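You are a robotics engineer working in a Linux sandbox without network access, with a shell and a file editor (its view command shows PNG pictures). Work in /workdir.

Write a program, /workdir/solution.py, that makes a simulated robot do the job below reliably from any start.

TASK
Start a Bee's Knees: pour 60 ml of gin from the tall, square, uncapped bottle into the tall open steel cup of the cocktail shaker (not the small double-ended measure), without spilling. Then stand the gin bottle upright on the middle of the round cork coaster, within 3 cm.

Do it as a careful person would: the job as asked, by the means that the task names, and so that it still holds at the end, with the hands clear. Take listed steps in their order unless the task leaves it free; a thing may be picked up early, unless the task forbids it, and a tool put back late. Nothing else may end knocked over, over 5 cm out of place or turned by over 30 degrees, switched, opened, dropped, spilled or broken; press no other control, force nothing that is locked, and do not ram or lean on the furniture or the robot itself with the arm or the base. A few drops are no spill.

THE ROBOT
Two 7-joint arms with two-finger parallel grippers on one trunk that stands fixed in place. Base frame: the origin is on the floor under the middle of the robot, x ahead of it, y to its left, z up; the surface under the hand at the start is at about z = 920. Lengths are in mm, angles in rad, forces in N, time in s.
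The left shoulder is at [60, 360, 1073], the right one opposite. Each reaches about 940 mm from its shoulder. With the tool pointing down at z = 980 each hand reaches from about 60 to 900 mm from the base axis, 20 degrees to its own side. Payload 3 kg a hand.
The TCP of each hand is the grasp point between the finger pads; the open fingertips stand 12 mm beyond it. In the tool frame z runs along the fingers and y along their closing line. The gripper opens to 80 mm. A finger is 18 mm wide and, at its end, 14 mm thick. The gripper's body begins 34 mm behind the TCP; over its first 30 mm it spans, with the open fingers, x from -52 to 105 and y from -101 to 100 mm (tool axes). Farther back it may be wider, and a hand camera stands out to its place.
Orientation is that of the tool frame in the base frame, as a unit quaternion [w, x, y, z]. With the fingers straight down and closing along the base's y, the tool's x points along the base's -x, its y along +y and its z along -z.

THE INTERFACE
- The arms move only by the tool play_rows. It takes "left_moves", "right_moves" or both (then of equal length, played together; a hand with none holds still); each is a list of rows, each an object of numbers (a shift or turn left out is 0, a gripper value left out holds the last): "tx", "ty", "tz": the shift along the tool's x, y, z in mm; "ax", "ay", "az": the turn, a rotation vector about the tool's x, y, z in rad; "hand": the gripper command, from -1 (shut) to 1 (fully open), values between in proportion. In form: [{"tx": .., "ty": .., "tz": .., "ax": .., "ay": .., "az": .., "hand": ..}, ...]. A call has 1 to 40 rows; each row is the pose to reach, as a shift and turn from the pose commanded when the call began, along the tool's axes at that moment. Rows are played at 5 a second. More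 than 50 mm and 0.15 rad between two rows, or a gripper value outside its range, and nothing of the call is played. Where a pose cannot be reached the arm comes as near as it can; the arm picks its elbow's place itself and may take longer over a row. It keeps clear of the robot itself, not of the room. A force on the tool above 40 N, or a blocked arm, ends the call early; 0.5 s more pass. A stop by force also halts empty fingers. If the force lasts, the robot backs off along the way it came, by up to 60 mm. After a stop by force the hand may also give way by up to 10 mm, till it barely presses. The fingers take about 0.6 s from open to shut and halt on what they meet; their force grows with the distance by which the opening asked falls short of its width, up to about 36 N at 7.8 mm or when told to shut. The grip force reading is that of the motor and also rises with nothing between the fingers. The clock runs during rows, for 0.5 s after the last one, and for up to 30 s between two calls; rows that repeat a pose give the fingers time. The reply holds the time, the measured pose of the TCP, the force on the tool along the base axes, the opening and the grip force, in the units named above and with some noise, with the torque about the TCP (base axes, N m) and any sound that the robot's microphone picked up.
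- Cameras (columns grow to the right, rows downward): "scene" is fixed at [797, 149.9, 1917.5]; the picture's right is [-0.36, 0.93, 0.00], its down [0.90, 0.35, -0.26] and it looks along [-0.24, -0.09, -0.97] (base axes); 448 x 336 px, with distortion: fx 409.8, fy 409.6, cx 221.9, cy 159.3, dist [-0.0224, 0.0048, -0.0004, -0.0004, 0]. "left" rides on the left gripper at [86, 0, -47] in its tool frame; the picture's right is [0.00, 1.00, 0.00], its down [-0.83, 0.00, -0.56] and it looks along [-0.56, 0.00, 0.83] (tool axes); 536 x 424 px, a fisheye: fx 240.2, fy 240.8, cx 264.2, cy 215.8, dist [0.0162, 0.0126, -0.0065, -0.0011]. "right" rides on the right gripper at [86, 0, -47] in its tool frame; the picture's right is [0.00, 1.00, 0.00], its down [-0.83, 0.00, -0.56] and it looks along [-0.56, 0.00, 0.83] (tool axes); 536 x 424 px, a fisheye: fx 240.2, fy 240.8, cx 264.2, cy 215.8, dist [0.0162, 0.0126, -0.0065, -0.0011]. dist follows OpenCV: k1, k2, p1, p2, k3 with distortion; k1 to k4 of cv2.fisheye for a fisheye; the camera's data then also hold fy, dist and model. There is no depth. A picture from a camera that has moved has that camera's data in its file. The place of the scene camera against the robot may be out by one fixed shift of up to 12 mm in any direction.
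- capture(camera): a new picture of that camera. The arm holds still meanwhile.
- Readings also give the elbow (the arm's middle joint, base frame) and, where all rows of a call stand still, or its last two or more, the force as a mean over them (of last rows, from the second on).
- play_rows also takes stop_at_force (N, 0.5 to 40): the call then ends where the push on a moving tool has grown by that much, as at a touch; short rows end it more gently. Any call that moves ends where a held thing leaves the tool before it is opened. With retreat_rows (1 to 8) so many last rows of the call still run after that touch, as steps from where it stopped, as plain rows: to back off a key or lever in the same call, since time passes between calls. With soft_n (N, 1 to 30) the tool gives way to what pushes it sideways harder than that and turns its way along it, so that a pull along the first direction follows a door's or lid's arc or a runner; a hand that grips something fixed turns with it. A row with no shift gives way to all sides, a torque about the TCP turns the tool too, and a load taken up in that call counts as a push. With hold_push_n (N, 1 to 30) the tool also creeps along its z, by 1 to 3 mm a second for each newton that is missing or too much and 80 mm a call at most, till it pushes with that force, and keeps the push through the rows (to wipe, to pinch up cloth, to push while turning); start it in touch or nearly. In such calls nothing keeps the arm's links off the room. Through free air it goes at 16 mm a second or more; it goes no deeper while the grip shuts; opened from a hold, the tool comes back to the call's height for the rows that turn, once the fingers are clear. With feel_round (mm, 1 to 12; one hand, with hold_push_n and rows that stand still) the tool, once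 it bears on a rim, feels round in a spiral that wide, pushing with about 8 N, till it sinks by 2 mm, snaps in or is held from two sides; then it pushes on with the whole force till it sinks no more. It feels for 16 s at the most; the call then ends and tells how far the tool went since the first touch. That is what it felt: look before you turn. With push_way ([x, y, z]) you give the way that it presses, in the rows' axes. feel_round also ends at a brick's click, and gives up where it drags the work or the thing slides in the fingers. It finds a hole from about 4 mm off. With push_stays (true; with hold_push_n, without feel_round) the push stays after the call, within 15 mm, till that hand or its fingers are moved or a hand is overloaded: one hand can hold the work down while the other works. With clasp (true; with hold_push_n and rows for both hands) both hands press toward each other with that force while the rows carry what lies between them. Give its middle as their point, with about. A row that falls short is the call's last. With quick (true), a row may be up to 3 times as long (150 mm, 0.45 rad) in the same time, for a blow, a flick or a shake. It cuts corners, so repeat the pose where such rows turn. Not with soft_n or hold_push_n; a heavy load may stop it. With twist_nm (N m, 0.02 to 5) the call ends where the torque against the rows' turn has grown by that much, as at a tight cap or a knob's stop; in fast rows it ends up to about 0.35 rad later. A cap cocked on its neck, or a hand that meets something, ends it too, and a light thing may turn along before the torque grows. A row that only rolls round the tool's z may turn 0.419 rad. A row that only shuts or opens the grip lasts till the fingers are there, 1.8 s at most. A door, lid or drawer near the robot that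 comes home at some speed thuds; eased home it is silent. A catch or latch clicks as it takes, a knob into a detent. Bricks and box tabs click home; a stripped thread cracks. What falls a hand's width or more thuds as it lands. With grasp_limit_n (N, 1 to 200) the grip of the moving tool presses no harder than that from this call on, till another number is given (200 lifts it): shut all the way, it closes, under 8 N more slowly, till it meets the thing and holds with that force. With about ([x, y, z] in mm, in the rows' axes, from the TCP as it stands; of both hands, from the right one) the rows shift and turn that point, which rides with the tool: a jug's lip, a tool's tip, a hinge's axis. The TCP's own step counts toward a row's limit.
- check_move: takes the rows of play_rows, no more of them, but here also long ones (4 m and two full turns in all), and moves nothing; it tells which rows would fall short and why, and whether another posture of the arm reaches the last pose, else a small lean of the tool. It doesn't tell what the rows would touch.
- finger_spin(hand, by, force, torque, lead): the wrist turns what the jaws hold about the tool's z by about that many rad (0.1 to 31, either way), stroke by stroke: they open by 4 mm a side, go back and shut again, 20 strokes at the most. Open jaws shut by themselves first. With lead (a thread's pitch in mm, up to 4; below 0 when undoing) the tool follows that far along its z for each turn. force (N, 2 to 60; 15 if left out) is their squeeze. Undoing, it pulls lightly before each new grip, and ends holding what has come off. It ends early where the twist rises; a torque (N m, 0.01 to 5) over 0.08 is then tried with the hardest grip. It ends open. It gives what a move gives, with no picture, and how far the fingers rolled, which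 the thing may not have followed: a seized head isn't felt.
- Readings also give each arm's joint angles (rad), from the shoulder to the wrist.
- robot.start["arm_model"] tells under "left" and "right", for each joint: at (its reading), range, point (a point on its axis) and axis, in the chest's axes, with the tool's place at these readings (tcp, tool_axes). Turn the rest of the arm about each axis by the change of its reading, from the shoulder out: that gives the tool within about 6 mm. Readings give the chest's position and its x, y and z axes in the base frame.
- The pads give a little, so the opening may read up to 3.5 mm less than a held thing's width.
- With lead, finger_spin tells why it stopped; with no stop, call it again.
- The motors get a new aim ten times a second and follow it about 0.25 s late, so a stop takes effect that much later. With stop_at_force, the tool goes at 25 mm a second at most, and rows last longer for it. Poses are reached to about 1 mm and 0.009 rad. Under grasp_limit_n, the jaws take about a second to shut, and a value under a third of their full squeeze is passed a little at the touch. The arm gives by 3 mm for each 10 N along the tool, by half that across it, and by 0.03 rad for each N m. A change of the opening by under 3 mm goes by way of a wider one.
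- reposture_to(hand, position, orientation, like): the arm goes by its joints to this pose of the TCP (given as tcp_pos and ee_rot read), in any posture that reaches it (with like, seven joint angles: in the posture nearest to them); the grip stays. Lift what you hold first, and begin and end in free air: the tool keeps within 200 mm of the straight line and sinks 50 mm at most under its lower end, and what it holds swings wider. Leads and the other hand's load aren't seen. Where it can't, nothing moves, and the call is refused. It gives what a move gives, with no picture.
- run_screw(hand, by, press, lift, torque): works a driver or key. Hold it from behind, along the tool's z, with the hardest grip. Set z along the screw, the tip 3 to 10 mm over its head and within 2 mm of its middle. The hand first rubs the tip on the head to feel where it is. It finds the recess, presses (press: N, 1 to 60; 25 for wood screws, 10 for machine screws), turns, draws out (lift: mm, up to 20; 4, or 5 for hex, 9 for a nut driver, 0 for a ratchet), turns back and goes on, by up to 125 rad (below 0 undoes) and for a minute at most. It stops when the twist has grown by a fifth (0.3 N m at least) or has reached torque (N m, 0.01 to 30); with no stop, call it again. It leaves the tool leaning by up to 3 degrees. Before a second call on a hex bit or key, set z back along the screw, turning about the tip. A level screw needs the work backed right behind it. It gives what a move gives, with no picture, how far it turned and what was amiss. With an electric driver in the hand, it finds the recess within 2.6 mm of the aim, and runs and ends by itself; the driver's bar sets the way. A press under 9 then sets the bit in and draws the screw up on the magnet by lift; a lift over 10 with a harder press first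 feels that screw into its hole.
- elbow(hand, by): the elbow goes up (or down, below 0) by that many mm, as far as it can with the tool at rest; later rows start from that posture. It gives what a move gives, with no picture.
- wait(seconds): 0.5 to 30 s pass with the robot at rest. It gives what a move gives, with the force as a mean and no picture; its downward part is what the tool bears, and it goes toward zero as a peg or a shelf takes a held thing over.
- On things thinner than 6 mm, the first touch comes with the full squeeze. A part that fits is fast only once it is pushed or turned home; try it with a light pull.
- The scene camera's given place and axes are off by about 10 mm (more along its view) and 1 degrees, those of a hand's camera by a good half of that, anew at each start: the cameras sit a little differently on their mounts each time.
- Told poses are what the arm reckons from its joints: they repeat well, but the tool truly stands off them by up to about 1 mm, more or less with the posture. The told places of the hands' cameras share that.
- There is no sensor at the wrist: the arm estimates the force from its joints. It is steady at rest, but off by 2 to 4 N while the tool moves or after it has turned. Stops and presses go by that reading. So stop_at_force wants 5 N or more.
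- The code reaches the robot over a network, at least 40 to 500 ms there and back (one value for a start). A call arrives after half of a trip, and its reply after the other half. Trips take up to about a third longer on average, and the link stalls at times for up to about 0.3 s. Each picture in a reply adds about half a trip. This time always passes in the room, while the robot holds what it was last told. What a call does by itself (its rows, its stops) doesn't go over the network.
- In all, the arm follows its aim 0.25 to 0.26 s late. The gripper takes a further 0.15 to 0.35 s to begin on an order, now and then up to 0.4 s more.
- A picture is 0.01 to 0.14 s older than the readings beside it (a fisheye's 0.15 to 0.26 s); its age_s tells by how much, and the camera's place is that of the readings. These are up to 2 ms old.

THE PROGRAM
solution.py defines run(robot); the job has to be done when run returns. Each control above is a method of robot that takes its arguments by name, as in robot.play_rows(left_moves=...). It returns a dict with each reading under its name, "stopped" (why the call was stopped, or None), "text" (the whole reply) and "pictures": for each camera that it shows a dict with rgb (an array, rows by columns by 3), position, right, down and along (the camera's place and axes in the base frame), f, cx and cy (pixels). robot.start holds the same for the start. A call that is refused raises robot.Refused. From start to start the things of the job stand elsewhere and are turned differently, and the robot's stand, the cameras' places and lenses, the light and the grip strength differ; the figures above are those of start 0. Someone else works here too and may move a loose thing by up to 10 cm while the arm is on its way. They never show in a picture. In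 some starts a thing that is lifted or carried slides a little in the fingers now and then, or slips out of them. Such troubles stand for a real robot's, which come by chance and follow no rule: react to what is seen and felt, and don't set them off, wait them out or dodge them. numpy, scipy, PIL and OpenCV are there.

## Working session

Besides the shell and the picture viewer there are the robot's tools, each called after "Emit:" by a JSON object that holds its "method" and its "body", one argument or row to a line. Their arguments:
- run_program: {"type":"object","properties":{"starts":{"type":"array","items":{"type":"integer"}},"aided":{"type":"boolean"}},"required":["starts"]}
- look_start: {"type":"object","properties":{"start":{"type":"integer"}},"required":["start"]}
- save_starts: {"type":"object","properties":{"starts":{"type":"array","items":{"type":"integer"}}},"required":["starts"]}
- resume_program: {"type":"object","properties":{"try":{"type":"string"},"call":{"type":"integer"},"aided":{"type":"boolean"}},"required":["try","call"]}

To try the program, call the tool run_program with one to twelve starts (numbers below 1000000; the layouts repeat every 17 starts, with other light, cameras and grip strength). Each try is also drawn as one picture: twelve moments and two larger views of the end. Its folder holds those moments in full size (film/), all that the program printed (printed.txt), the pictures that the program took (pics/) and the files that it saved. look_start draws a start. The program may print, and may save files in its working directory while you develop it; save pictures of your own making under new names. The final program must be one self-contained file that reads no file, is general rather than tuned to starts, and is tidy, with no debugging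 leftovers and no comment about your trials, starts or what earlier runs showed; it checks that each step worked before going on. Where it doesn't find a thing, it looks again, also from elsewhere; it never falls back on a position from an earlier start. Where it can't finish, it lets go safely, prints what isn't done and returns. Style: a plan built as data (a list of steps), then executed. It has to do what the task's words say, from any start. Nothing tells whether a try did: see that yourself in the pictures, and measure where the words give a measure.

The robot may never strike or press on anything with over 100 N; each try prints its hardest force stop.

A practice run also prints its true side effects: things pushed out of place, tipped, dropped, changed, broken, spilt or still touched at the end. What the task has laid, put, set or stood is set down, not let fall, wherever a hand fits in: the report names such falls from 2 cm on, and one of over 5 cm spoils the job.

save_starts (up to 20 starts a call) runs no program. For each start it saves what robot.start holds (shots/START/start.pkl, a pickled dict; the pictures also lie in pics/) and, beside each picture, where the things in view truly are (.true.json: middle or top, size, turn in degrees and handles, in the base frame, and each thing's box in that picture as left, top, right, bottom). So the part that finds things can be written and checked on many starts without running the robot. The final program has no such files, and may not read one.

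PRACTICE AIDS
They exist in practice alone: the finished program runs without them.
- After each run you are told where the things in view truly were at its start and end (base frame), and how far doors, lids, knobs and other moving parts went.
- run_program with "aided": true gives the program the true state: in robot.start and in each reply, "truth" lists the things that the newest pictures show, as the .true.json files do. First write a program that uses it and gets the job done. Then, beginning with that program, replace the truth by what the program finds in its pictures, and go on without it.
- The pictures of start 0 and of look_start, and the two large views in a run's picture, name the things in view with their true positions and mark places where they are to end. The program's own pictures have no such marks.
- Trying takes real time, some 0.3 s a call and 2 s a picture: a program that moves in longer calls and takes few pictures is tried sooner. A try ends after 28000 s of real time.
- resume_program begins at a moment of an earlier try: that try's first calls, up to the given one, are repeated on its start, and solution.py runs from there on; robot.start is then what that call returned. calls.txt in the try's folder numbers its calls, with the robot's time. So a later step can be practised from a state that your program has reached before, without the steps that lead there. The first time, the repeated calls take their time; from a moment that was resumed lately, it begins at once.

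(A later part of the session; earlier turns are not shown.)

View /workdir/pics/b.png

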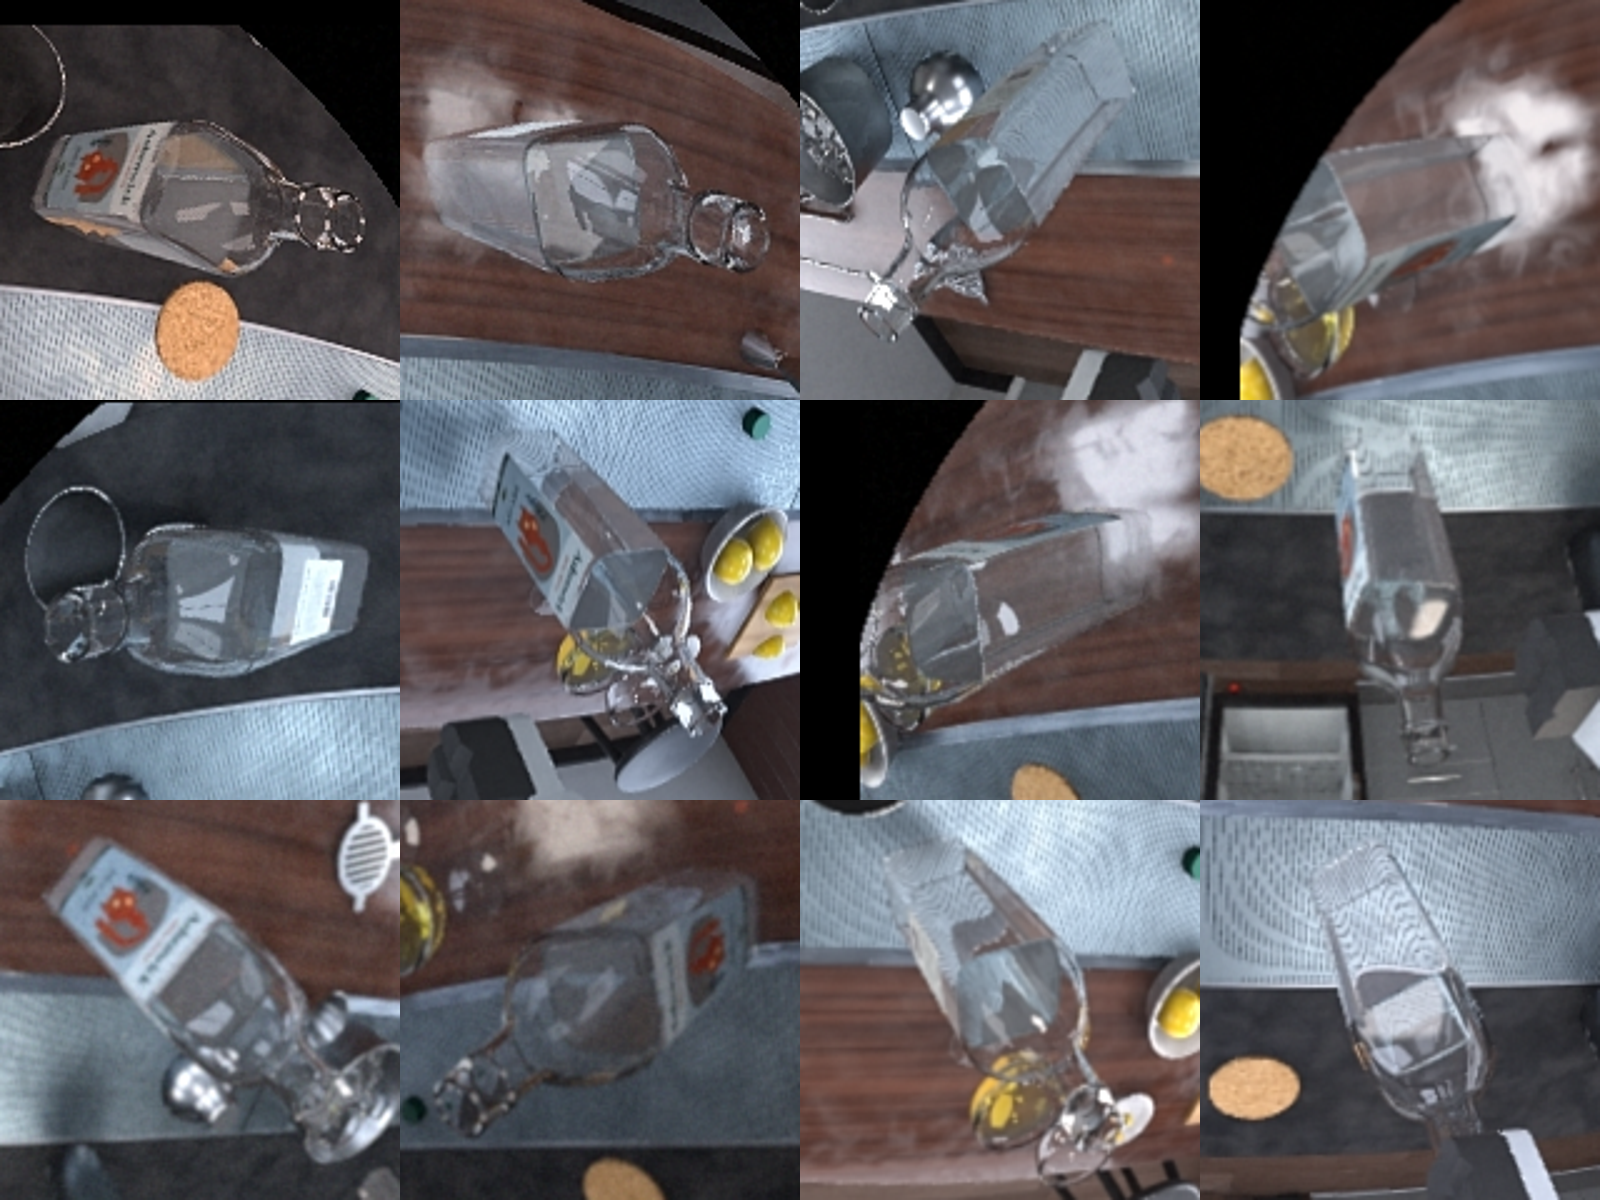

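```bash
mkdir -p /workdir/dev; cd /workdir; cat > dev/base.py <<'E'
import numpy as np, cv2, pickle, time
from scipy.spatial.transform import Rotation as Rot

def rot(v): return Rot.from_rotvec(v).as_matrix()
def qmat(q): return Rot.from_quat([q[1],q[2],q[3],q[0]]).as_matrix()
def mquat(R):
    q=Rot.from_matrix(R).as_quat(); return [float(q[3]),float(q[0]),float(q[1]),float(q[2])]
def side(heading,pitch=0.0):
    z=np.array([np.cos(heading)*np.cos(pitch),np.sin(heading)*np.cos(pitch),-np.sin(pitch)])
    y=np.array([np.sin(heading),-np.cos(heading),0.0])
    return np.column_stack([np.cross(y,z),y,z])
class Kin:
    def __init__(s,m,chest):
        s.at=np.array(m['at']); s.rng=np.array(m['range']); s.pt=np.array(m['point'])+chest; s.ax=np.array(m['axis']); s.ax/=np.linalg.norm(s.ax,axis=1)[:,None]
        s.tcp=np.array(m['tcp'])+chest; s.R=np.array(m['tool_axes']).T
    def fk(s,q):
        R=np.eye(3); t=np.zeros(3); P=[];A=[]
        for i in range(7):
            P.append(R@s.pt[i]+t); A.append(R@s.ax[i])
            Ri=rot(s.ax[i]*(q[i]-s.at[i])); t=R@(s.pt[i]-Ri@s.pt[i])+t; R=R@Ri
        return R@s.tcp+t,R@s.R,np.array(P),np.array(A)
    def ik(s,p,R,q,n=80):
        q=np.array(q,float)
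        for _ in range(n):
            p0,R0,P,A=s.fk(q)
            e=np.r_[(p-p0)/300,Rot.from_matrix(R@R0.T).as_rotvec()]
            if np.linalg.norm(e)<1e-4: return q
            J=np.vstack([np.cross(A,p0-P).T/300,A.T])
            d=J.T@np.linalg.solve(J@J.T+1e-3*np.eye(6),e); d*=min(1,0.4/np.abs(d).max())
            q=np.clip(q+d,s.rng[:,0]+.05,s.rng[:,1]-.05)
        return None
class Arm:
    def __init__(s,robot,name,log):
        s.robot=robot; s.name=name; s.log=log; s.take(robot.start); s.sync()
        if 'arm_model' in robot.start: s.kin=Kin(robot.start['arm_model'][name],np.array(robot.start['chest position']))
    def take(s,r):
        s.r=r; s.log.append(r); return r
    def get(s,k): return np.array(s.r[s.name+'_'+k])
    def sync(s): s.p=s.get('tcp_pos'); s.R=qmat(s.get('ee_rot'))
    def path(s,poses,hand=None,**kw):
        for i in range(0,len(poses),40):
            rows=[]
            for p,R in poses[i:i+40]:
                t=s.R.T@(p-s.p); a=Rot.from_matrix(s.R.T@R).as_rotvec()
                row=dict(zip(['tx','ty','tz','ax','ay','az'],map(float,np.r_[t,a])))
                if hand is not None: row['hand']=hand
                rows.append(row)
            s.take(s.robot.play_rows(**{s.name+'_moves':rows},**kw))
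            s.p,s.R=p,R
            if s.r['stopped']:
                print('STOP',s.r['stopped']); s.sync(); return s.r
        return s.r
    def move(s,p,R=None,v=40,w=.12,hand=None,**kw):
        p=np.array(p,float); R=s.R if R is None else R
        a=Rot.from_matrix(s.R.T@R).as_rotvec()
        n=int(max(1,np.ceil(np.linalg.norm(p-s.p)/v),np.ceil(np.linalg.norm(a)/w)))
        return s.path([(s.p+(p-s.p)*k/n,s.R@rot(a*k/n)) for k in range(1,n+1)],hand,**kw)
    def posture(s,p,R,like=None):
        kw={} if like is None else {'like':[float(v) for v in like]}
        s.take(s.robot.reposture_to(hand=s.name,position=[float(v) for v in p],orientation=mquat(R),**kw)); s.p=np.array(p,float); s.R=R
    def show(s,tag=''):
        print(tag,'t',s.r['time'],'p',s.get('tcp_pos'),'dp',(s.get('tcp_pos')-s.p).round(1),'dr',Rot.from_matrix(s.R.T@qmat(s.get('ee_rot'))).as_rotvec().round(3),'F',s.get('force'),'T',s.get('ft_torque'),'w',s.get('width'),s.get('grip_force'),'q',s.get('joint angles'),'el',s.get('elbow'))
def truth(r,name):
    for t in r.get('truth',[]) if isinstance(r.get('truth'),list) else r.get('truth',{}).get('things',[]):
        if t['name']==name: return t
E
cat > dev/e1.py <<'E'
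def run(robot):
    log=[]
    print(robot.start['truth'])
    L=Arm(robot,'left',log); Rr=Arm(robot,'right',log)
    b=np.array([515,93.]); h=np.radians(-30)
    R=side(h); d=R[:,2]
    g=np.r_[b,1085]
    pre=g-d*160
    rng=np.random.default_rng(0); sol=[]
    for i in range(40):
        q=L.kin.ik(pre+[0,0,200],R,rng.uniform(*L.kin.rng.T))
        if q is not None: sol.append(q); print(q.round(2),L.kin.fk(q)[2][3].round())
    r=L.move(L.p+[-100,0,60]); print(r['text']); print(r.keys(), r['pictures'].keys())
    r=robot.capture(camera='left'); print(r['text']); print(r.keys())
    r=robot.wait(seconds=1); print(r['text']); print(r.keys())
    print(robot.check_move(left_moves=[{'tx':-900}]))
    L.posture(pre+[0,0,200],R); L.show('posture'); print(L.r['text'])
    robot.capture(camera='left')
    L.move(pre); L.show('pre')
    robot.capture(camera='left')
    robot.capture(camera='scene')
    robot.capture(camera='right')
E
cat dev/base.py dev/e1.py > solution.py
```

```text
(no output)
```

Emit:
{"method": "run_program", "body": {
  "starts": [7],
  "aided": true
}}

```text
start 7: the program ran to its end; ended at 13 s after 10 calls; force stops 0; side effects: none; picture: runs/002_start7/film.png
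truly, at the start (base frame, mm): gin bottle middle [515.0, 93.0, 1072.0], turned -30.0 degrees; cocktail shaker middle [823.0, 147.0, 995.0], turned 158.0 degrees; coaster middle [892.0, -90.0, 923.0], turned -90.0 degrees; cocktail glass middle [506.0, -206.0, 979.0], turned -90.0 degrees; coupe glass middle [435.0, -305.0, 979.0], turned -90.0 degrees; jigger middle [565.0, 285.0, 978.0], turned -90.0 degrees; ice cube middle [666.0, 434.0, 984.0], turned 5.0 degrees; ice cube middle [707.0, 400.0, 986.0], turned -51.0 degrees
truly, at the end (base frame, mm): gin bottle middle [515.0, 93.0, 1072.0], turned -30.0 degrees; cocktail shaker middle [823.0, 147.0, 995.0], turned 158.0 degrees; coaster middle [892.0, -90.0, 923.0], turned -90.0 degrees; jigger middle [565.0, 285.0, 978.0], turned -90.0 degrees; cocktail strainer middle [425.0, 430.0, 925.0], turned 110.0 degrees; cocktail glass middle [506.0, -206.0, 979.0], turned -90.0 degrees; coupe glass middle [435.0, -305.0, 979.0], turned -90.0 degrees; shaker lid middle [703.0, 260.0, 956.0], turned -90.0 degrees; ice cube middle [645.0, 418.0, 962.0], turned 93.0 degrees; ice cube middle [629.0, 451.0, 962.0], turned -159.0 degrees; ice cube middle [656.0, 407.0, 936.0], turned 73.0 degrees; ice cube middle [666.0, 434.0, 984.0], turned 5.0 degrees; ice cube middle [678.0, 418.0, 961.0], turned 121.0 degrees; ice cube middle [707.0, 400.0, 986.0], turned -51.0 degrees; ice cube middle [698.0, 397.0, 961.0], turned -167.0 degrees; ice cube middle [659.0, 449.0, 956.0], turned 163.0 degrees
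left_ft_torque', 'left_width', 'left_grip_force', 'left_joint angles', 'left_elbow', 'right_tcp_pos', 'right_ee_rot', 'right_force', 'right_mean force', 'right_ft_torque', 'right_width', 'right_grip_force', 'right_joint angles', 'right_elbow', 'chest position', 'chest axes', 'truth', 'pictures'])
{'stopped': None, 'text': 'left hand would fall short: row 1 (row 1: the arm is stretched; short by 731.0 mm and 0.0 rad; no clear posture reaches the last pose from here)', 'left hand would fall short': 'row 1 (row 1: the arm is stretched; short by 731.0 mm and 0.0 rad; no clear posture reaches the last pose from here)', 'truth': [{'name': 'gin bottle', 'centre': [515.0, 93.0, 1072.0], 'size': [76.0, 76.0, 304.0], 'yaw': -30.0, 'tilt': 0, 'foot_top_z': [920.0, 1224.0]}, {'name': 'cocktail shaker', 'centre': [823.0, 147.0, 995.0], 'size': [86.0, 84.0, 150.0], 'yaw': 158.0, 'tilt': 0, 'foot_top_z': [920.0, 1070.0]}, {'name': 'coaster', 'centre': [892.0, -90.0, 923.0], 'size': [100.0, 100.0, 6.0], 'yaw': -90.0, 'tilt': 0, 'foot_top_z': [920.0, 926.0]}, {'name': 'cocktail glass', 'centre': [506.0, -206.0, 979.0], 'size': [89.0, 87.0, 118.0], 'yaw': -90.0, 'tilt': 0, 'foot_top_z': [920.0, 1038.0]}, {'name': 'coupe glass', 'centre': [435.0, -305.0, 979.0], 'size': [89.0, 87.0, 118.0], 'yaw': -90.0, 'tilt': 0, 'foot_top_z': [920.0, 1038.0]}], 'pictures': {}}
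posture t 9.1 p [ 376.4  172.9 1284.9] dp [-0.  -0.1 -0.1] dr [ 0.001  0.    -0.001] F [-2.3  5.2  4.1] T [ 0.34  0.55 -0.29] w 80.0 0.0 q [ 0.744 -1.073 -0.305  2.704 -2.546  0.119 -0.857] el [-100.   541.  1293.1]
time: 9.1
left_tcp_pos: [376.4, 172.9, 1284.9]
left_ee_rot: [0.183, 0.683, -0.182, 0.683]
left_force: [-2.3, 5.2, 4.1]
left_ft_torque: [0.34, 0.55, -0.29]
left_width: 80.0
left_grip_force: 0.0
left_joint angles: [0.744, -1.073, -0.305, 2.704, -2.546, 0.119, -0.857]
left_elbow: [-100.0, 541.0, 1293.1]
right_tcp_pos: [464.5, -140.2, 1321.8]
right_ee_rot: [0.0, 0.0, 1.0, 0.0]
right_force: [0.7, 2.4, -0.2]
right_ft_torque: [-0.23, 0.15, 0.16]
right_width: 80.0
right_grip_force: 0.1
right_joint angles: [0.297, -0.255, 0.164, 1.698, 0.042, 1.695, 0.461]
right_elbow: [55.0, -347.1, 1399.0]
chest position: [0.2, -0.0, 1072.9]
chest axes: [[1.0, 0.0, -0.0001], [0.0, 1.0, -0.0001], [0.0001, 0.0001, 1.0]]
pre t 11.3 p [ 377.3  172.9 1140.9] dp [ 0.9 -0.1 55.9] dr [ 0.     0.001 -0.003] F [-3.3  4.7  2.6] T [ 0.2   0.35 -0.29] w 80.0 0.0 q [ 0.997 -1.169 -0.684  3.033 -2.869  0.506 -0.864] el [ -41.1  611.2 1255.1]
```

```bash
cd /workdir; ls -R runs/002_start7; cat runs/002_start7/calls.txt; cut -c1-400 runs/002_start7/printed.txt | head -90
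```

```text
runs/002_start7:
calls.txt
film
film.png
pics
printed.txt
solution.py

runs/002_start7/film:
00_0s.png
01_0s.png
02_9s.png
03_9s.png
04_9s.png
05_9s.png
06_12s.png
07_12s.png
08_12s.png
09_12s.png
10_13s.png
11_13s.png

runs/002_start7/pics:
000_left.json
000_left.png
000_right.json
000_right.png
000_scene.json
000_scene.png
002_left.json
002_left.png
007_left.json
007_left.png
009_left.json
009_left.png
010_scene.json
010_scene.png
011_right.json
011_right.png
1 1.8 s play_rows
2 2.1 s capture
3 4.2 s wait
4 4.5 s check_move
5 9.1 s reposture_to
6 9.4 s capture
7 11.3 s play_rows
8 11.7 s capture
9 12.2 s capture
10 12.7 s capture
[{'name': 'gin bottle', 'centre': [515.0, 93.0, 1072.0], 'size': [76.0, 76.0, 304.0], 'yaw': -30.0, 'tilt': 0, 'foot_top_z': [920.0, 1224.0]}, {'name': 'cocktail shaker', 'centre': [823.0, 147.0, 995.0], 'size': [86.0, 84.0, 150.0], 'yaw': 158.0, 'tilt': 0, 'foot_top_z': [920.0, 1070.0]}, {'name': 'coaster', 'centre': [892.0, -90.0, 923.0], 'size': [100.0, 100.0, 6.0], 'yaw': -90.0, 'tilt': 0, 'fo
[-1.61  1.68  2.36  2.91 -2.15  0.87 -1.93] [ 105.  682. 1097.]
[ 1.53 -1.68 -0.78  2.91 -2.15  0.87 -1.93] [ 105.  682. 1097.]
[-0.45 -1.68  0.8   2.9   2.15  0.84  1.94] [-202.  166. 1097.]
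[ 0.84 -1.12 -0.4   2.74 -2.4   0.18 -1.09] [ -84.  567. 1280.]
[-1.61  1.68  2.36  2.91 -2.15  0.87 -1.93] [ 105.  682. 1097.]
[ 1.1  -1.28 -0.59  2.82 -2.19  0.4  -1.51] [ -28.  633. 1230.]
[ 1.53 -1.68 -0.78  2.91 -2.15  0.87 -1.93] [ 105.  682. 1097.]
[-2.36  1.09  2.79  2.72 -2.48  0.14 -0.97] [ -93.  552. 1288.]
[ 0.17 -1.14  0.46  2.75  2.38  0.19  1.17] [-198.  369. 1273.]
[ 0.16 -1.14  0.46  2.75  2.36  0.2   1.19] [-200.  365. 1271.]
[ 0.35 -1.06  0.27  2.68  2.67  0.09  0.71] [-170.  419. 1297.]
[-0.02 -1.27  0.6   2.81  2.21  0.36  1.5 ] [-220.  307. 1232.]
[-1.61  1.68  2.36  2.91 -2.15  0.87 -1.93] [ 105.  682. 1097.]
[-1.61  1.68  2.36  2.91 -2.15  0.87 -1.93] [ 105.  682. 1097.]
[ 1.53 -1.68 -0.78  2.91 -2.15  0.87 -1.93] [ 105.  682. 1097.]
[ 0.62 -1.04 -0.15  2.66 -2.81  0.06 -0.46] [-119.  505. 1304.]
[-1.61  1.68  2.36  2.91 -2.15  0.87 -1.93] [ 105.  682. 1097.]
[ 0.4  -1.04  0.19  2.66  2.81  0.06  0.5 ] [-159.  436. 1303.]
[ 0.4  -1.04  0.19  2.66  2.81  0.06  0.5 ] [-159.  436. 1303.]
time: 1.8
left_tcp_pos: [415.8, 279.4, 1434.8]
left_ee_rot: [0.002, 0.0, 1.0, 0.0]
left_force: [0.8, -0.9, -0.3]
left_ft_torque: [0.12, 0.03, -0.04]
left_width: 80.0
left_grip_force: 0.1
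left_joint angles: [0.115, -0.358, 0.072, 1.47, 0.028, 2.025, 0.194]
left_elbow: [26.0, 358.0, 1398.0]
right_tcp_pos: [464.9, -140.2, 1321.5]
right_ee_rot: [-0.001, 0.0, 1.0, 0.0]
right_force: [0.9, 1.4, 1.4]
right_ft_torque: [-0.1, 0.13, 0.1]
right_width: 80.0
right_grip_force: 0.1
right_joint angles: [0.297, -0.255, 0.164, 1.698, 0.042, 1.695, 0.461]
right_elbow: [55.0, -347.1, 1399.0]
left joints allow a turn about the tool's z of: [4.014, -2.094]
chest position: [0.5, -0.1, 1072.9]
chest axes: [[1.0, 0.0001, -0.0004], [-0.0001, 1.0, 0.0], [0.0004, 0.0, 1.0]]
dict_keys(['stopped', 'text', 'time', 'left_tcp_pos', 'left_ee_rot', 'left_force', 'left_ft_torque', 'left_width', 'left_grip_force', 'left_joint angles', 'left_elbow', 'right_tcp_pos', 'right_ee_rot', 'right_force', 'right_ft_torque', 'right_width', 'right_grip_force', 'right_joint angles', 'right_elbow', "left joints allow a turn about the tool's z of", 'chest position', 'chest axes', 'truth', '
taken
dict_keys(['stopped', 'text', 'taken', 'truth', 'pictures'])
time: 4.2
left_tcp_pos: [414.9, 279.4, 1434.4]
left_ee_rot: [0.001, 0.0, 1.0, 0.0]
left_force: [0.3, 0.7, -0.7]
left_mean force: [0.54, 0.78, -0.55]
left_ft_torque: [0.04, -0.03, 0.0]
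left_width: 80.0
left_grip_force: 0.2
left_joint angles: [0.115, -0.358, 0.072, 1.47, 0.028, 2.026, 0.194]
left_elbow: [26.0, 358.0, 1398.0]
right_tcp_pos: [464.5, -140.3, 1321.7]
right_ee_rot: [0.0, 0.0, 1.0, 0.0]
right_force: [0.4, -0.7, -0.5]
right_mean force: [0.57, -0.64, -0.58]
right_ft_torque: [0.08, 0.12, 0.12]
right_width: 80.0
right_grip_force: 0.1
right_joint angles: [0.297, -0.255, 0.162, 1.698, 0.042, 1.695, 0.461]
right_elbow: [55.0, -347.1, 1399.0]
chest position: [0.1, -0.1, 1072.9]
chest axes: [[1.0, 0.0, 0.0], [0.0, 1.0, 0.0], [0.0, 0.0, 1.0]]
dict_keys(['stopped', 'text', 'time', 'left_tcp_pos', 'left_ee_rot', 'left_force', 'left_mean force', 'left_ft_torque', 'left_width', 'left_grip_force', 'left_joint angles', 'left_elbow', 'right_tcp_pos', 'right_ee_rot', 'right_force', 'right_mean force', 'right_ft_torque', 'right_width', 'right_grip_force', 'right_joint angles', 'right_elbow', 'chest position', 'chest axes', 'truth', 'pictures'])
{'stopped': None, 'text': 'left hand would fall short: row 1 (row 1: the arm is stretched; short by 731.0 mm and 0.0 rad; no clear posture reaches the last pose from here)', 'left hand would fall short': 'row 1 (row 1: the arm is stretched; short by 731.0 mm and 0.0 rad; no clear posture reaches the last pose from here)', 'truth': [{'name': 'gin bottle', 'centre': [515.0, 93.0, 1072.0], 'size': [7
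posture t 9.1 p [ 376.4  172.9 1284.9] dp [-0.  -0.1 -0.1] dr [ 0.001  0.    -0.001] F [-2.3  5.2  4.1] T [ 0.34  0.55 -0.29] w 80.0 0.0 q [ 0.744 -1.073 -0.305  2.704 -2.546  0.119 -0.857] el [-100.   541.  1293.1]
time: 9.1
left_tcp_pos: [376.4, 172.9, 1284.9]
left_ee_rot: [0.183, 0.683, -0.182, 0.683]
left_force: [-2.3, 5.2, 4.1]
left_ft_torque: [0.34, 0.55, -0.29]
left_width: 80.0
left_grip_force: 0.0
left_joint angles: [0.744, -1.073, -0.305, 2.704, -2.546, 0.119, -0.857]
left_elbow: [-100.0, 541.0, 1293.1]
right_tcp_pos: [464.5, -140.2, 1321.8]
right_ee_rot: [0.0, 0.0, 1.0, 0.0]
right_force: [0.7, 2.4, -0.2]
right_ft_torque: [-0.23, 0.15, 0.16]
right_width: 80.0
right_grip_force: 0.1
right_joint angles: [0.297, -0.255, 0.164, 1.698, 0.042, 1.695, 0.461]
right_elbow: [55.0, -347.1, 1399.0]
chest position: [0.2, -0.0, 1072.9]
chest axes: [[1.0, 0.0, -0.0001], [0.0, 1.0, -0.0001], [0.0001, 0.0001, 1.0]]
pre t 11.3 p [ 377.3  172.9 1140.9] dp [ 0.9 -0.1 55.9] dr [ 0.     0.001 -0.003] F [-3.3  4.7  2.6] T [ 0.2   0.35 -0.29] w 80.0 0.0 q [ 0.997 -1.169 -0.684  3.033 -2.869  0.506 -0.864] el [ -41.1  611.2 1255.1]
```

View /workdir/runs/002_start7/film.png

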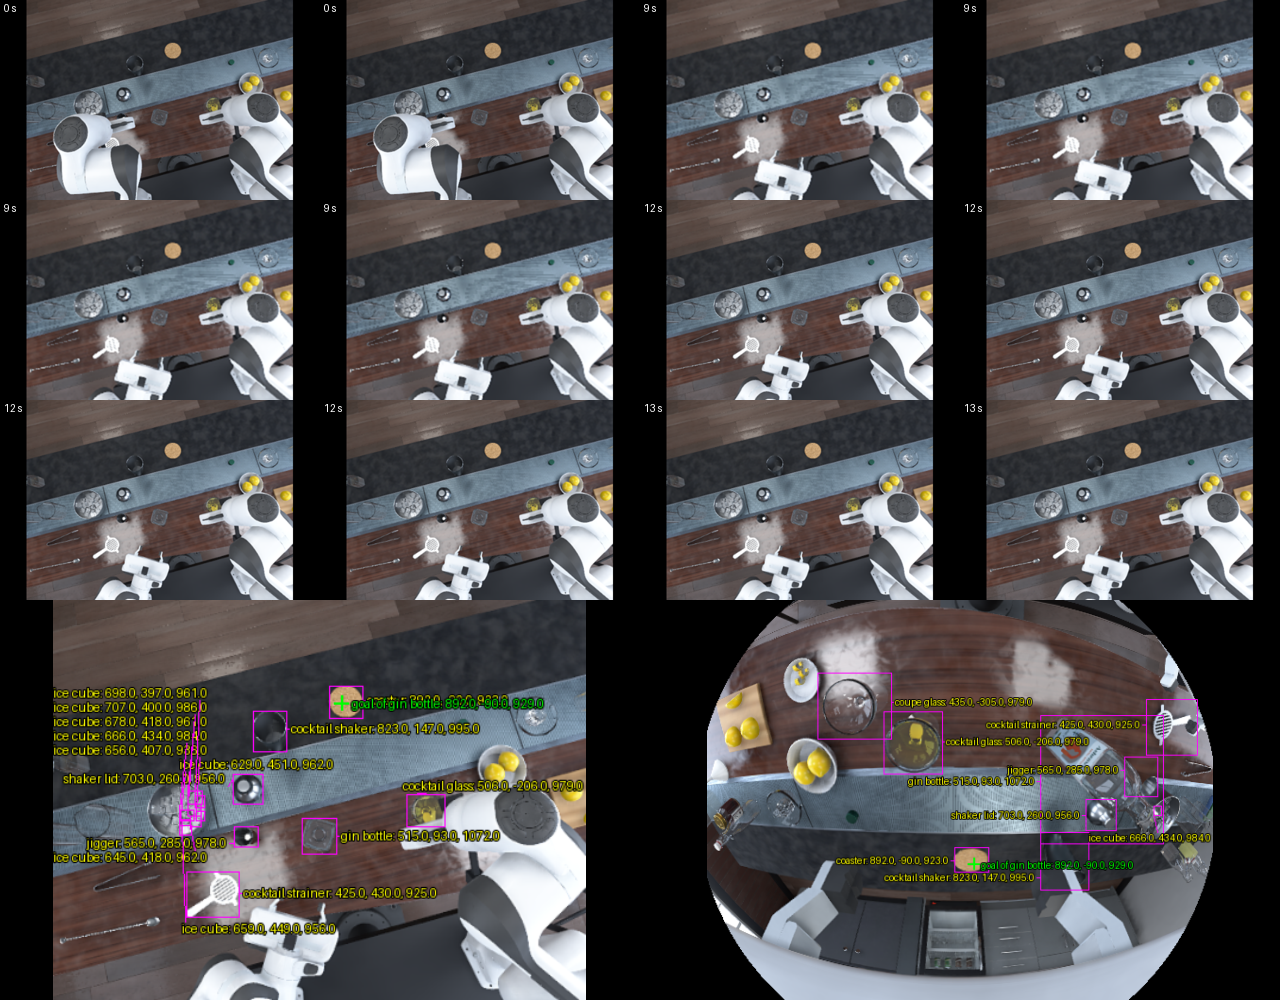

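```bash
cd /workdir; python3 -c "
from PIL import Image
M=Image.new('RGB',(1608,636))
for i,n in enumerate(['007_left','009_left']):
    M.paste(Image.open(f'runs/002_start7/pics/{n}.png').resize((804,636),Image.BICUBIC),(i*804,0))
M.save('pics/b.png')"
```

```text
(no output)
```

View /workdir/pics/b.png

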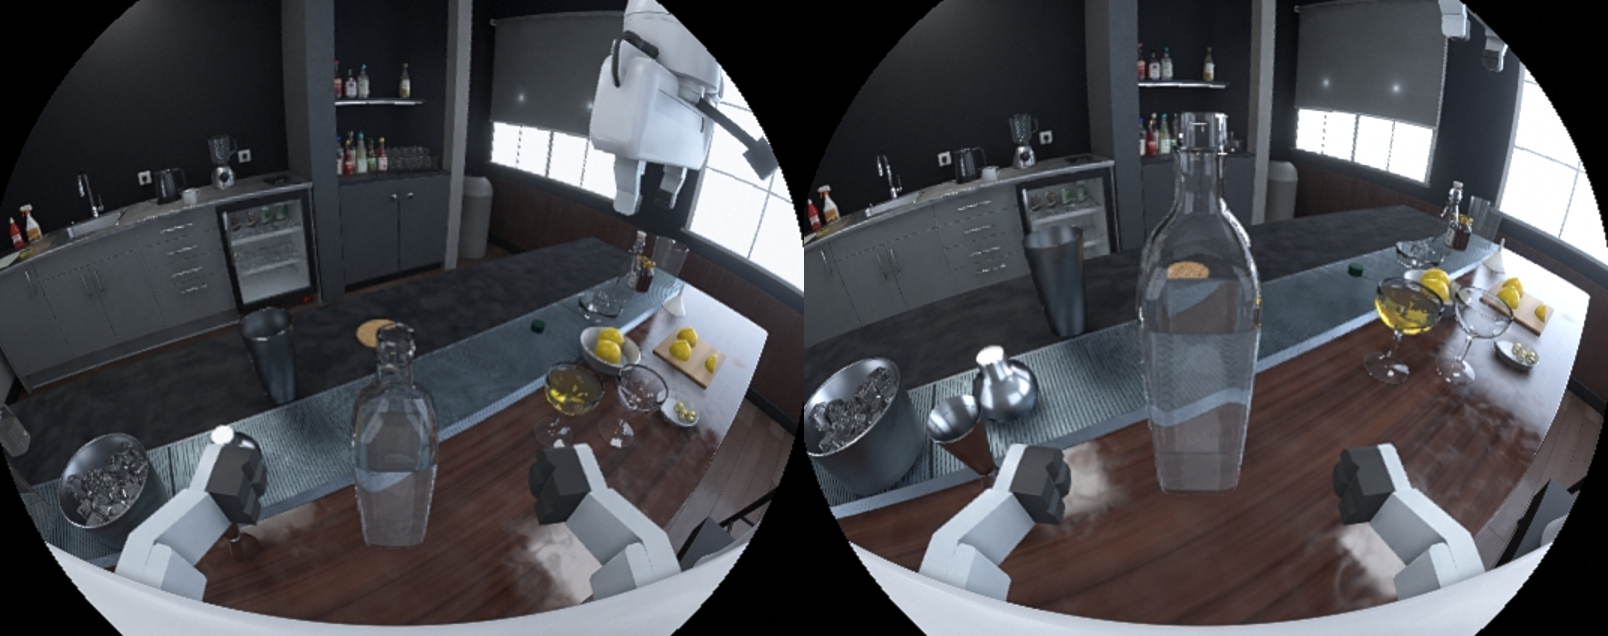

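```bash
cd /workdir; cat > dev/e2.py <<'E'
def run(robot):
    log=[]
    L=Arm(robot,'left',log); Rr=Arm(robot,'right',log)
    def wait(t,tag=''):
        L.take(robot.wait(seconds=t)); print('W',tag,L.r['time'],L.get('mean force'),L.get('ft_torque'),'tilt',np.degrees(np.arccos(qmat(L.get('ee_rot'))[2,0])).round(2),'R',L.r['right_mean force'])
    try:
        b=np.array([719,-88.]); h=np.radians(-8)
        R=side(h); d=R[:,2]; GH=160
        g=np.r_[b,920+GH]
        pre=g-d*150
        Rr.move(Rr.p+[0,-250,50])
        rng=np.random.default_rng(0); sol=[]
        for i in range(30):
            q=L.kin.ik(pre+[0,0,150],R,rng.uniform(*L.kin.rng.T))
            if q is not None: sol.append(q)
        sol.sort(key=lambda q:-np.minimum(q-L.kin.rng[:,0],L.kin.rng[:,1]-q).min())
        for q in sol: print(q.round(2),L.kin.fk(q)[2][3].round())
        sol=[q for q in sol if q[4]>0 and abs(q[0])<1.5]
        L.posture(pre+[0,0,150],R,sol[0]); L.show('posture')
        robot.capture(camera='left')
        L.move(pre); L.show('pre')
        r=robot.capture(camera='left')
        t=truth(r,'gin bottle'); print(t); g[:2]=t['centre'][:2]
        R=side(np.radians((t['yaw']+45)%90-45)); d=R[:,2]
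        L.move(g-d*70,R); L.show('near'); wait(1); L.show('near')
        robot.capture(camera='left')
        L.move(g-d*8,v=6); L.show('in')
        wait(2,'empty'); wait(2,'empty')
        robot.capture(camera='left')
        L.path([(L.p,L.R)]*3,hand=-1); L.show('shut')
        L.move(L.p+[0,0,30],v=8); L.show('lift')
        for i in range(4): wait(2,'held')
        r=robot.capture(camera='left'); print(truth(r,'gin bottle'))
        s=np.array(truth(robot.capture(camera='scene'),'cocktail shaker')['centre']); s[2]=1070
        h=np.radians(-5); R0=side(h); left=-R0[:,1]
        lip=np.array([304-GH,-12,8])
        def pose(th,up,back):
            R=R0@rot([0,0,-np.radians(th)])
            return s+[0,0,up]-left*back-R@lip,R
        L.move(L.p+[0,0,40],v=15)
        L.move(*pose(0,220,140),v=20); L.show('by')
        L.move(*pose(60,70,25),v=10,w=.05); L.show('60')
        for i in range(3): wait(2,'60')
        L.move(*pose(70,30,15),v=10,w=.02); L.show('70')
        for i in range(3): wait(2,'70')
        r=robot.capture(camera='left'); print(truth(r,'gin bottle'),truth(r,'cocktail shaker'))
        for th in np.arange(72,87.1,1):
            L.move(*pose(th,30,15),w=.01)
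            wait(1,th); f0=L.get('mean force')[2]
            for i in range(3): wait(1.5,th)
            if th>77: r=robot.capture(camera='left')
        print(truth(r,'gin bottle'),truth(r,'cocktail shaker')); L.show('end')
        L.move(*pose(70,30,15),v=10,w=.05); L.show('70')
        for i in range(3): wait(2,'70')
        L.move(*pose(60,70,25),v=10,w=.05); L.show('60')
        for i in range(3): wait(2,'60')
        L.move(*pose(0,220,140),v=20,w=.08); L.show('by')
        L.move(g-d*8+[0,0,30],R,v=20)
        for i in range(4): wait(2,'held')
        r=robot.capture(camera='left'); print(truth(r,'gin bottle'))
        L.move(g-d*8,v=5); L.show('down')
        L.path([(L.p,L.R)]*3,hand=1)
        L.move(pre,v=15)
        robot.capture(camera='left')
    finally:
        pickle.dump([{k:v for k,v in r.items() if k!='pictures'} for r in log],open('log.pkl','wb'))
E
cat dev/base.py dev/e2.py > solution.py
```

```text
(no output)
```

Emit:
{"method": "run_program", "body": {
  "starts": [16],
  "aided": true
}}

```text
start 16: the program ran to its end; ended at 262 s after 140 calls; force stops 0; side effects: none; picture: runs/003_start16/film.png
truly, at the start (base frame, mm): gin bottle middle [719.0, -88.0, 1072.0], turned -8.0 degrees; cocktail shaker middle [847.0, 188.0, 995.0], turned 154.0 degrees; coaster middle [717.0, -219.0, 923.0], turned 112.0 degrees; cocktail glass middle [506.0, -206.0, 979.0], turned -90.0 degrees; coupe glass middle [435.0, -305.0, 979.0], turned -90.0 degrees; jigger middle [565.0, 285.0, 978.0], turned -90.0 degrees
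truly, at the end (base frame, mm): gin bottle middle [718.0, -88.0, 1072.0], turned -8.0 degrees; cocktail shaker middle [847.0, 188.0, 995.0], turned 154.0 degrees; coaster middle [717.0, -219.0, 923.0], turned 112.0 degrees; cocktail glass middle [506.0, -206.0, 979.0], turned -90.0 degrees; coupe glass middle [435.0, -305.0, 979.0], turned -90.0 degrees; jigger middle [565.0, 285.0, 978.0], turned -90.0 degrees; shaker lid middle [703.0, 260.0, 956.0], turned -90.0 degrees; lemon middle [562.0, -445.0, 951.0]; gin bottle cap middle [730.0, -410.0, 929.0], turned -90.0 degrees; lemon dish middle [570.0, -470.0, 939.0], turned -90.0 degrees; lemon middle [585.0, -494.0, 953.0]
0], 'yaw': -5.0, 'tilt': 87, 'foot_top_z': [1058.0, 1152.0]} {'name': 'cocktail shaker', 'centre': [847.0, 188.0, 995.0], 'size': [86.0, 84.0, 150.0], 'yaw': 154.0, 'tilt': 0, 'foot_top_z': [920.0, 1070.0]}
end t 219.8 p [ 824.8   29.6 1105.6] dp [-0.3 -0.3  1.2] dr [-0.005  0.004 -0.007] F [  3.3   5.2 -15.4] T [ 0.4  -0.25 -0.81] w 74.8 26.1 q [-1.948 -1.255  1.96   1.529  0.511 -0.459 -0.963] el [ 245.1  100.1 1141. ]
STOP stopped in row 4 (left hand): the arm was blocked; the commanded pose is now the measured one
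70 t 221.3 p [ 824.2   30.7 1091.9] dp [0. 0. 0.] dr [0. 0. 0.] F [  1.8   5.6 -15. ] T [ 0.52 -0.36 -1.  ] w 74.8 26.0 q [-1.939 -1.302  1.929  1.539  0.485 -0.464 -0.997] el [ 244.2   96.1 1128.7]
W 70 223.9 [  2.62   4.79 -15.71] [ 0.51 -0.53 -0.84] tilt 81.02 R [-0.05, -0.24, 2.18]
W 70 226.5 [  2.96   5.01 -15.69] [ 0.52 -0.51 -0.83] tilt 81.02 R [-0.12, 0.06, 2.15]
W 70 229.2 [  2.83   5.07 -15.56] [ 0.51 -0.5  -0.84] tilt 81.02 R [-0.05, 0.14, 2.31]
STOP stopped in row 3 (left hand): the arm was blocked (forearm on something outside); the commanded pose is now the measured one
60 t 230.4 p [ 823.9   30.3 1090.9] dp [0. 0. 0.] dr [0. 0. 0.] F [  3.3   4.7 -16. ] T [ 0.53 -0.47 -0.77] w 75.1 26.1 q [-1.932 -1.316  1.906  1.546  0.459 -0.461 -1.021] el [ 243.1   94.8 1126.2]
W 60 233.0 [  3.16   5.11 -16.34] [ 0.59 -0.45 -0.87] tilt 76.82 R [0.1, 0.06, 2.04]
W 60 235.6 [  3.47   5.06 -16.4 ] [ 0.59 -0.47 -0.96] tilt 76.82 R [0.08, -0.21, 1.53]
W 60 238.2 [  3.4    5.45 -16.17] [ 0.57 -0.42 -0.97] tilt 76.82 R [0.02, -0.05, 1.42]
by t 242.3 p [ 825.    37.4 1146.9] dp [-0.8  0.1  0.9] dr [-0.003  0.009 -0.008] F [  4.1   4.6 -19.2] T [-0.08 -0.57 -0.95] w 74.8 25.5 q [-1.897 -1.41   1.541  1.583 -0.197 -0.435 -1.518] el [ 238.    91.1 1126. ]
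W held 247.4 [  4.45   5.95 -19.4 ] [-0.05 -0.56 -1.15] tilt 0.47 R [0.48, 0.18, 1.85]
W held 250.0 [  4.37   5.88 -19.33] [-0.02 -0.62 -1.05] tilt 0.54 R [0.48, 0.18, 1.89]
W held 252.6 [  4.14   5.78 -19.58] [-0.05 -0.59 -1.  ] tilt 0.47 R [0.33, -0.09, 1.94]
W held 255.3 [  3.95   5.47 -19.85] [-0.06 -0.66 -1.06] tilt 0.47 R [0.41, -0.11, 1.84]
{'name': 'gin bottle', 'centre': [718.0, -88.0, 1101.0], 'size': [76.0, 76.0, 304.0], 'yaw': -8.0, 'tilt': 0, 'foot_top_z': [949.0, 1253.0]}
down t 257.3 p [ 711.   -86.8 1081.2] dp [-0.1  0.1  1.2] dr [-0.     0.008 -0.007] F [  4.8   4.4 -17.4] T [-0.16 -0.56 -0.88] w 74.8 26.1 q [-1.518 -1.587  1.52   1.806 -0.131 -0.323 -1.419] el [ 125.9   40.  1072.1]
```

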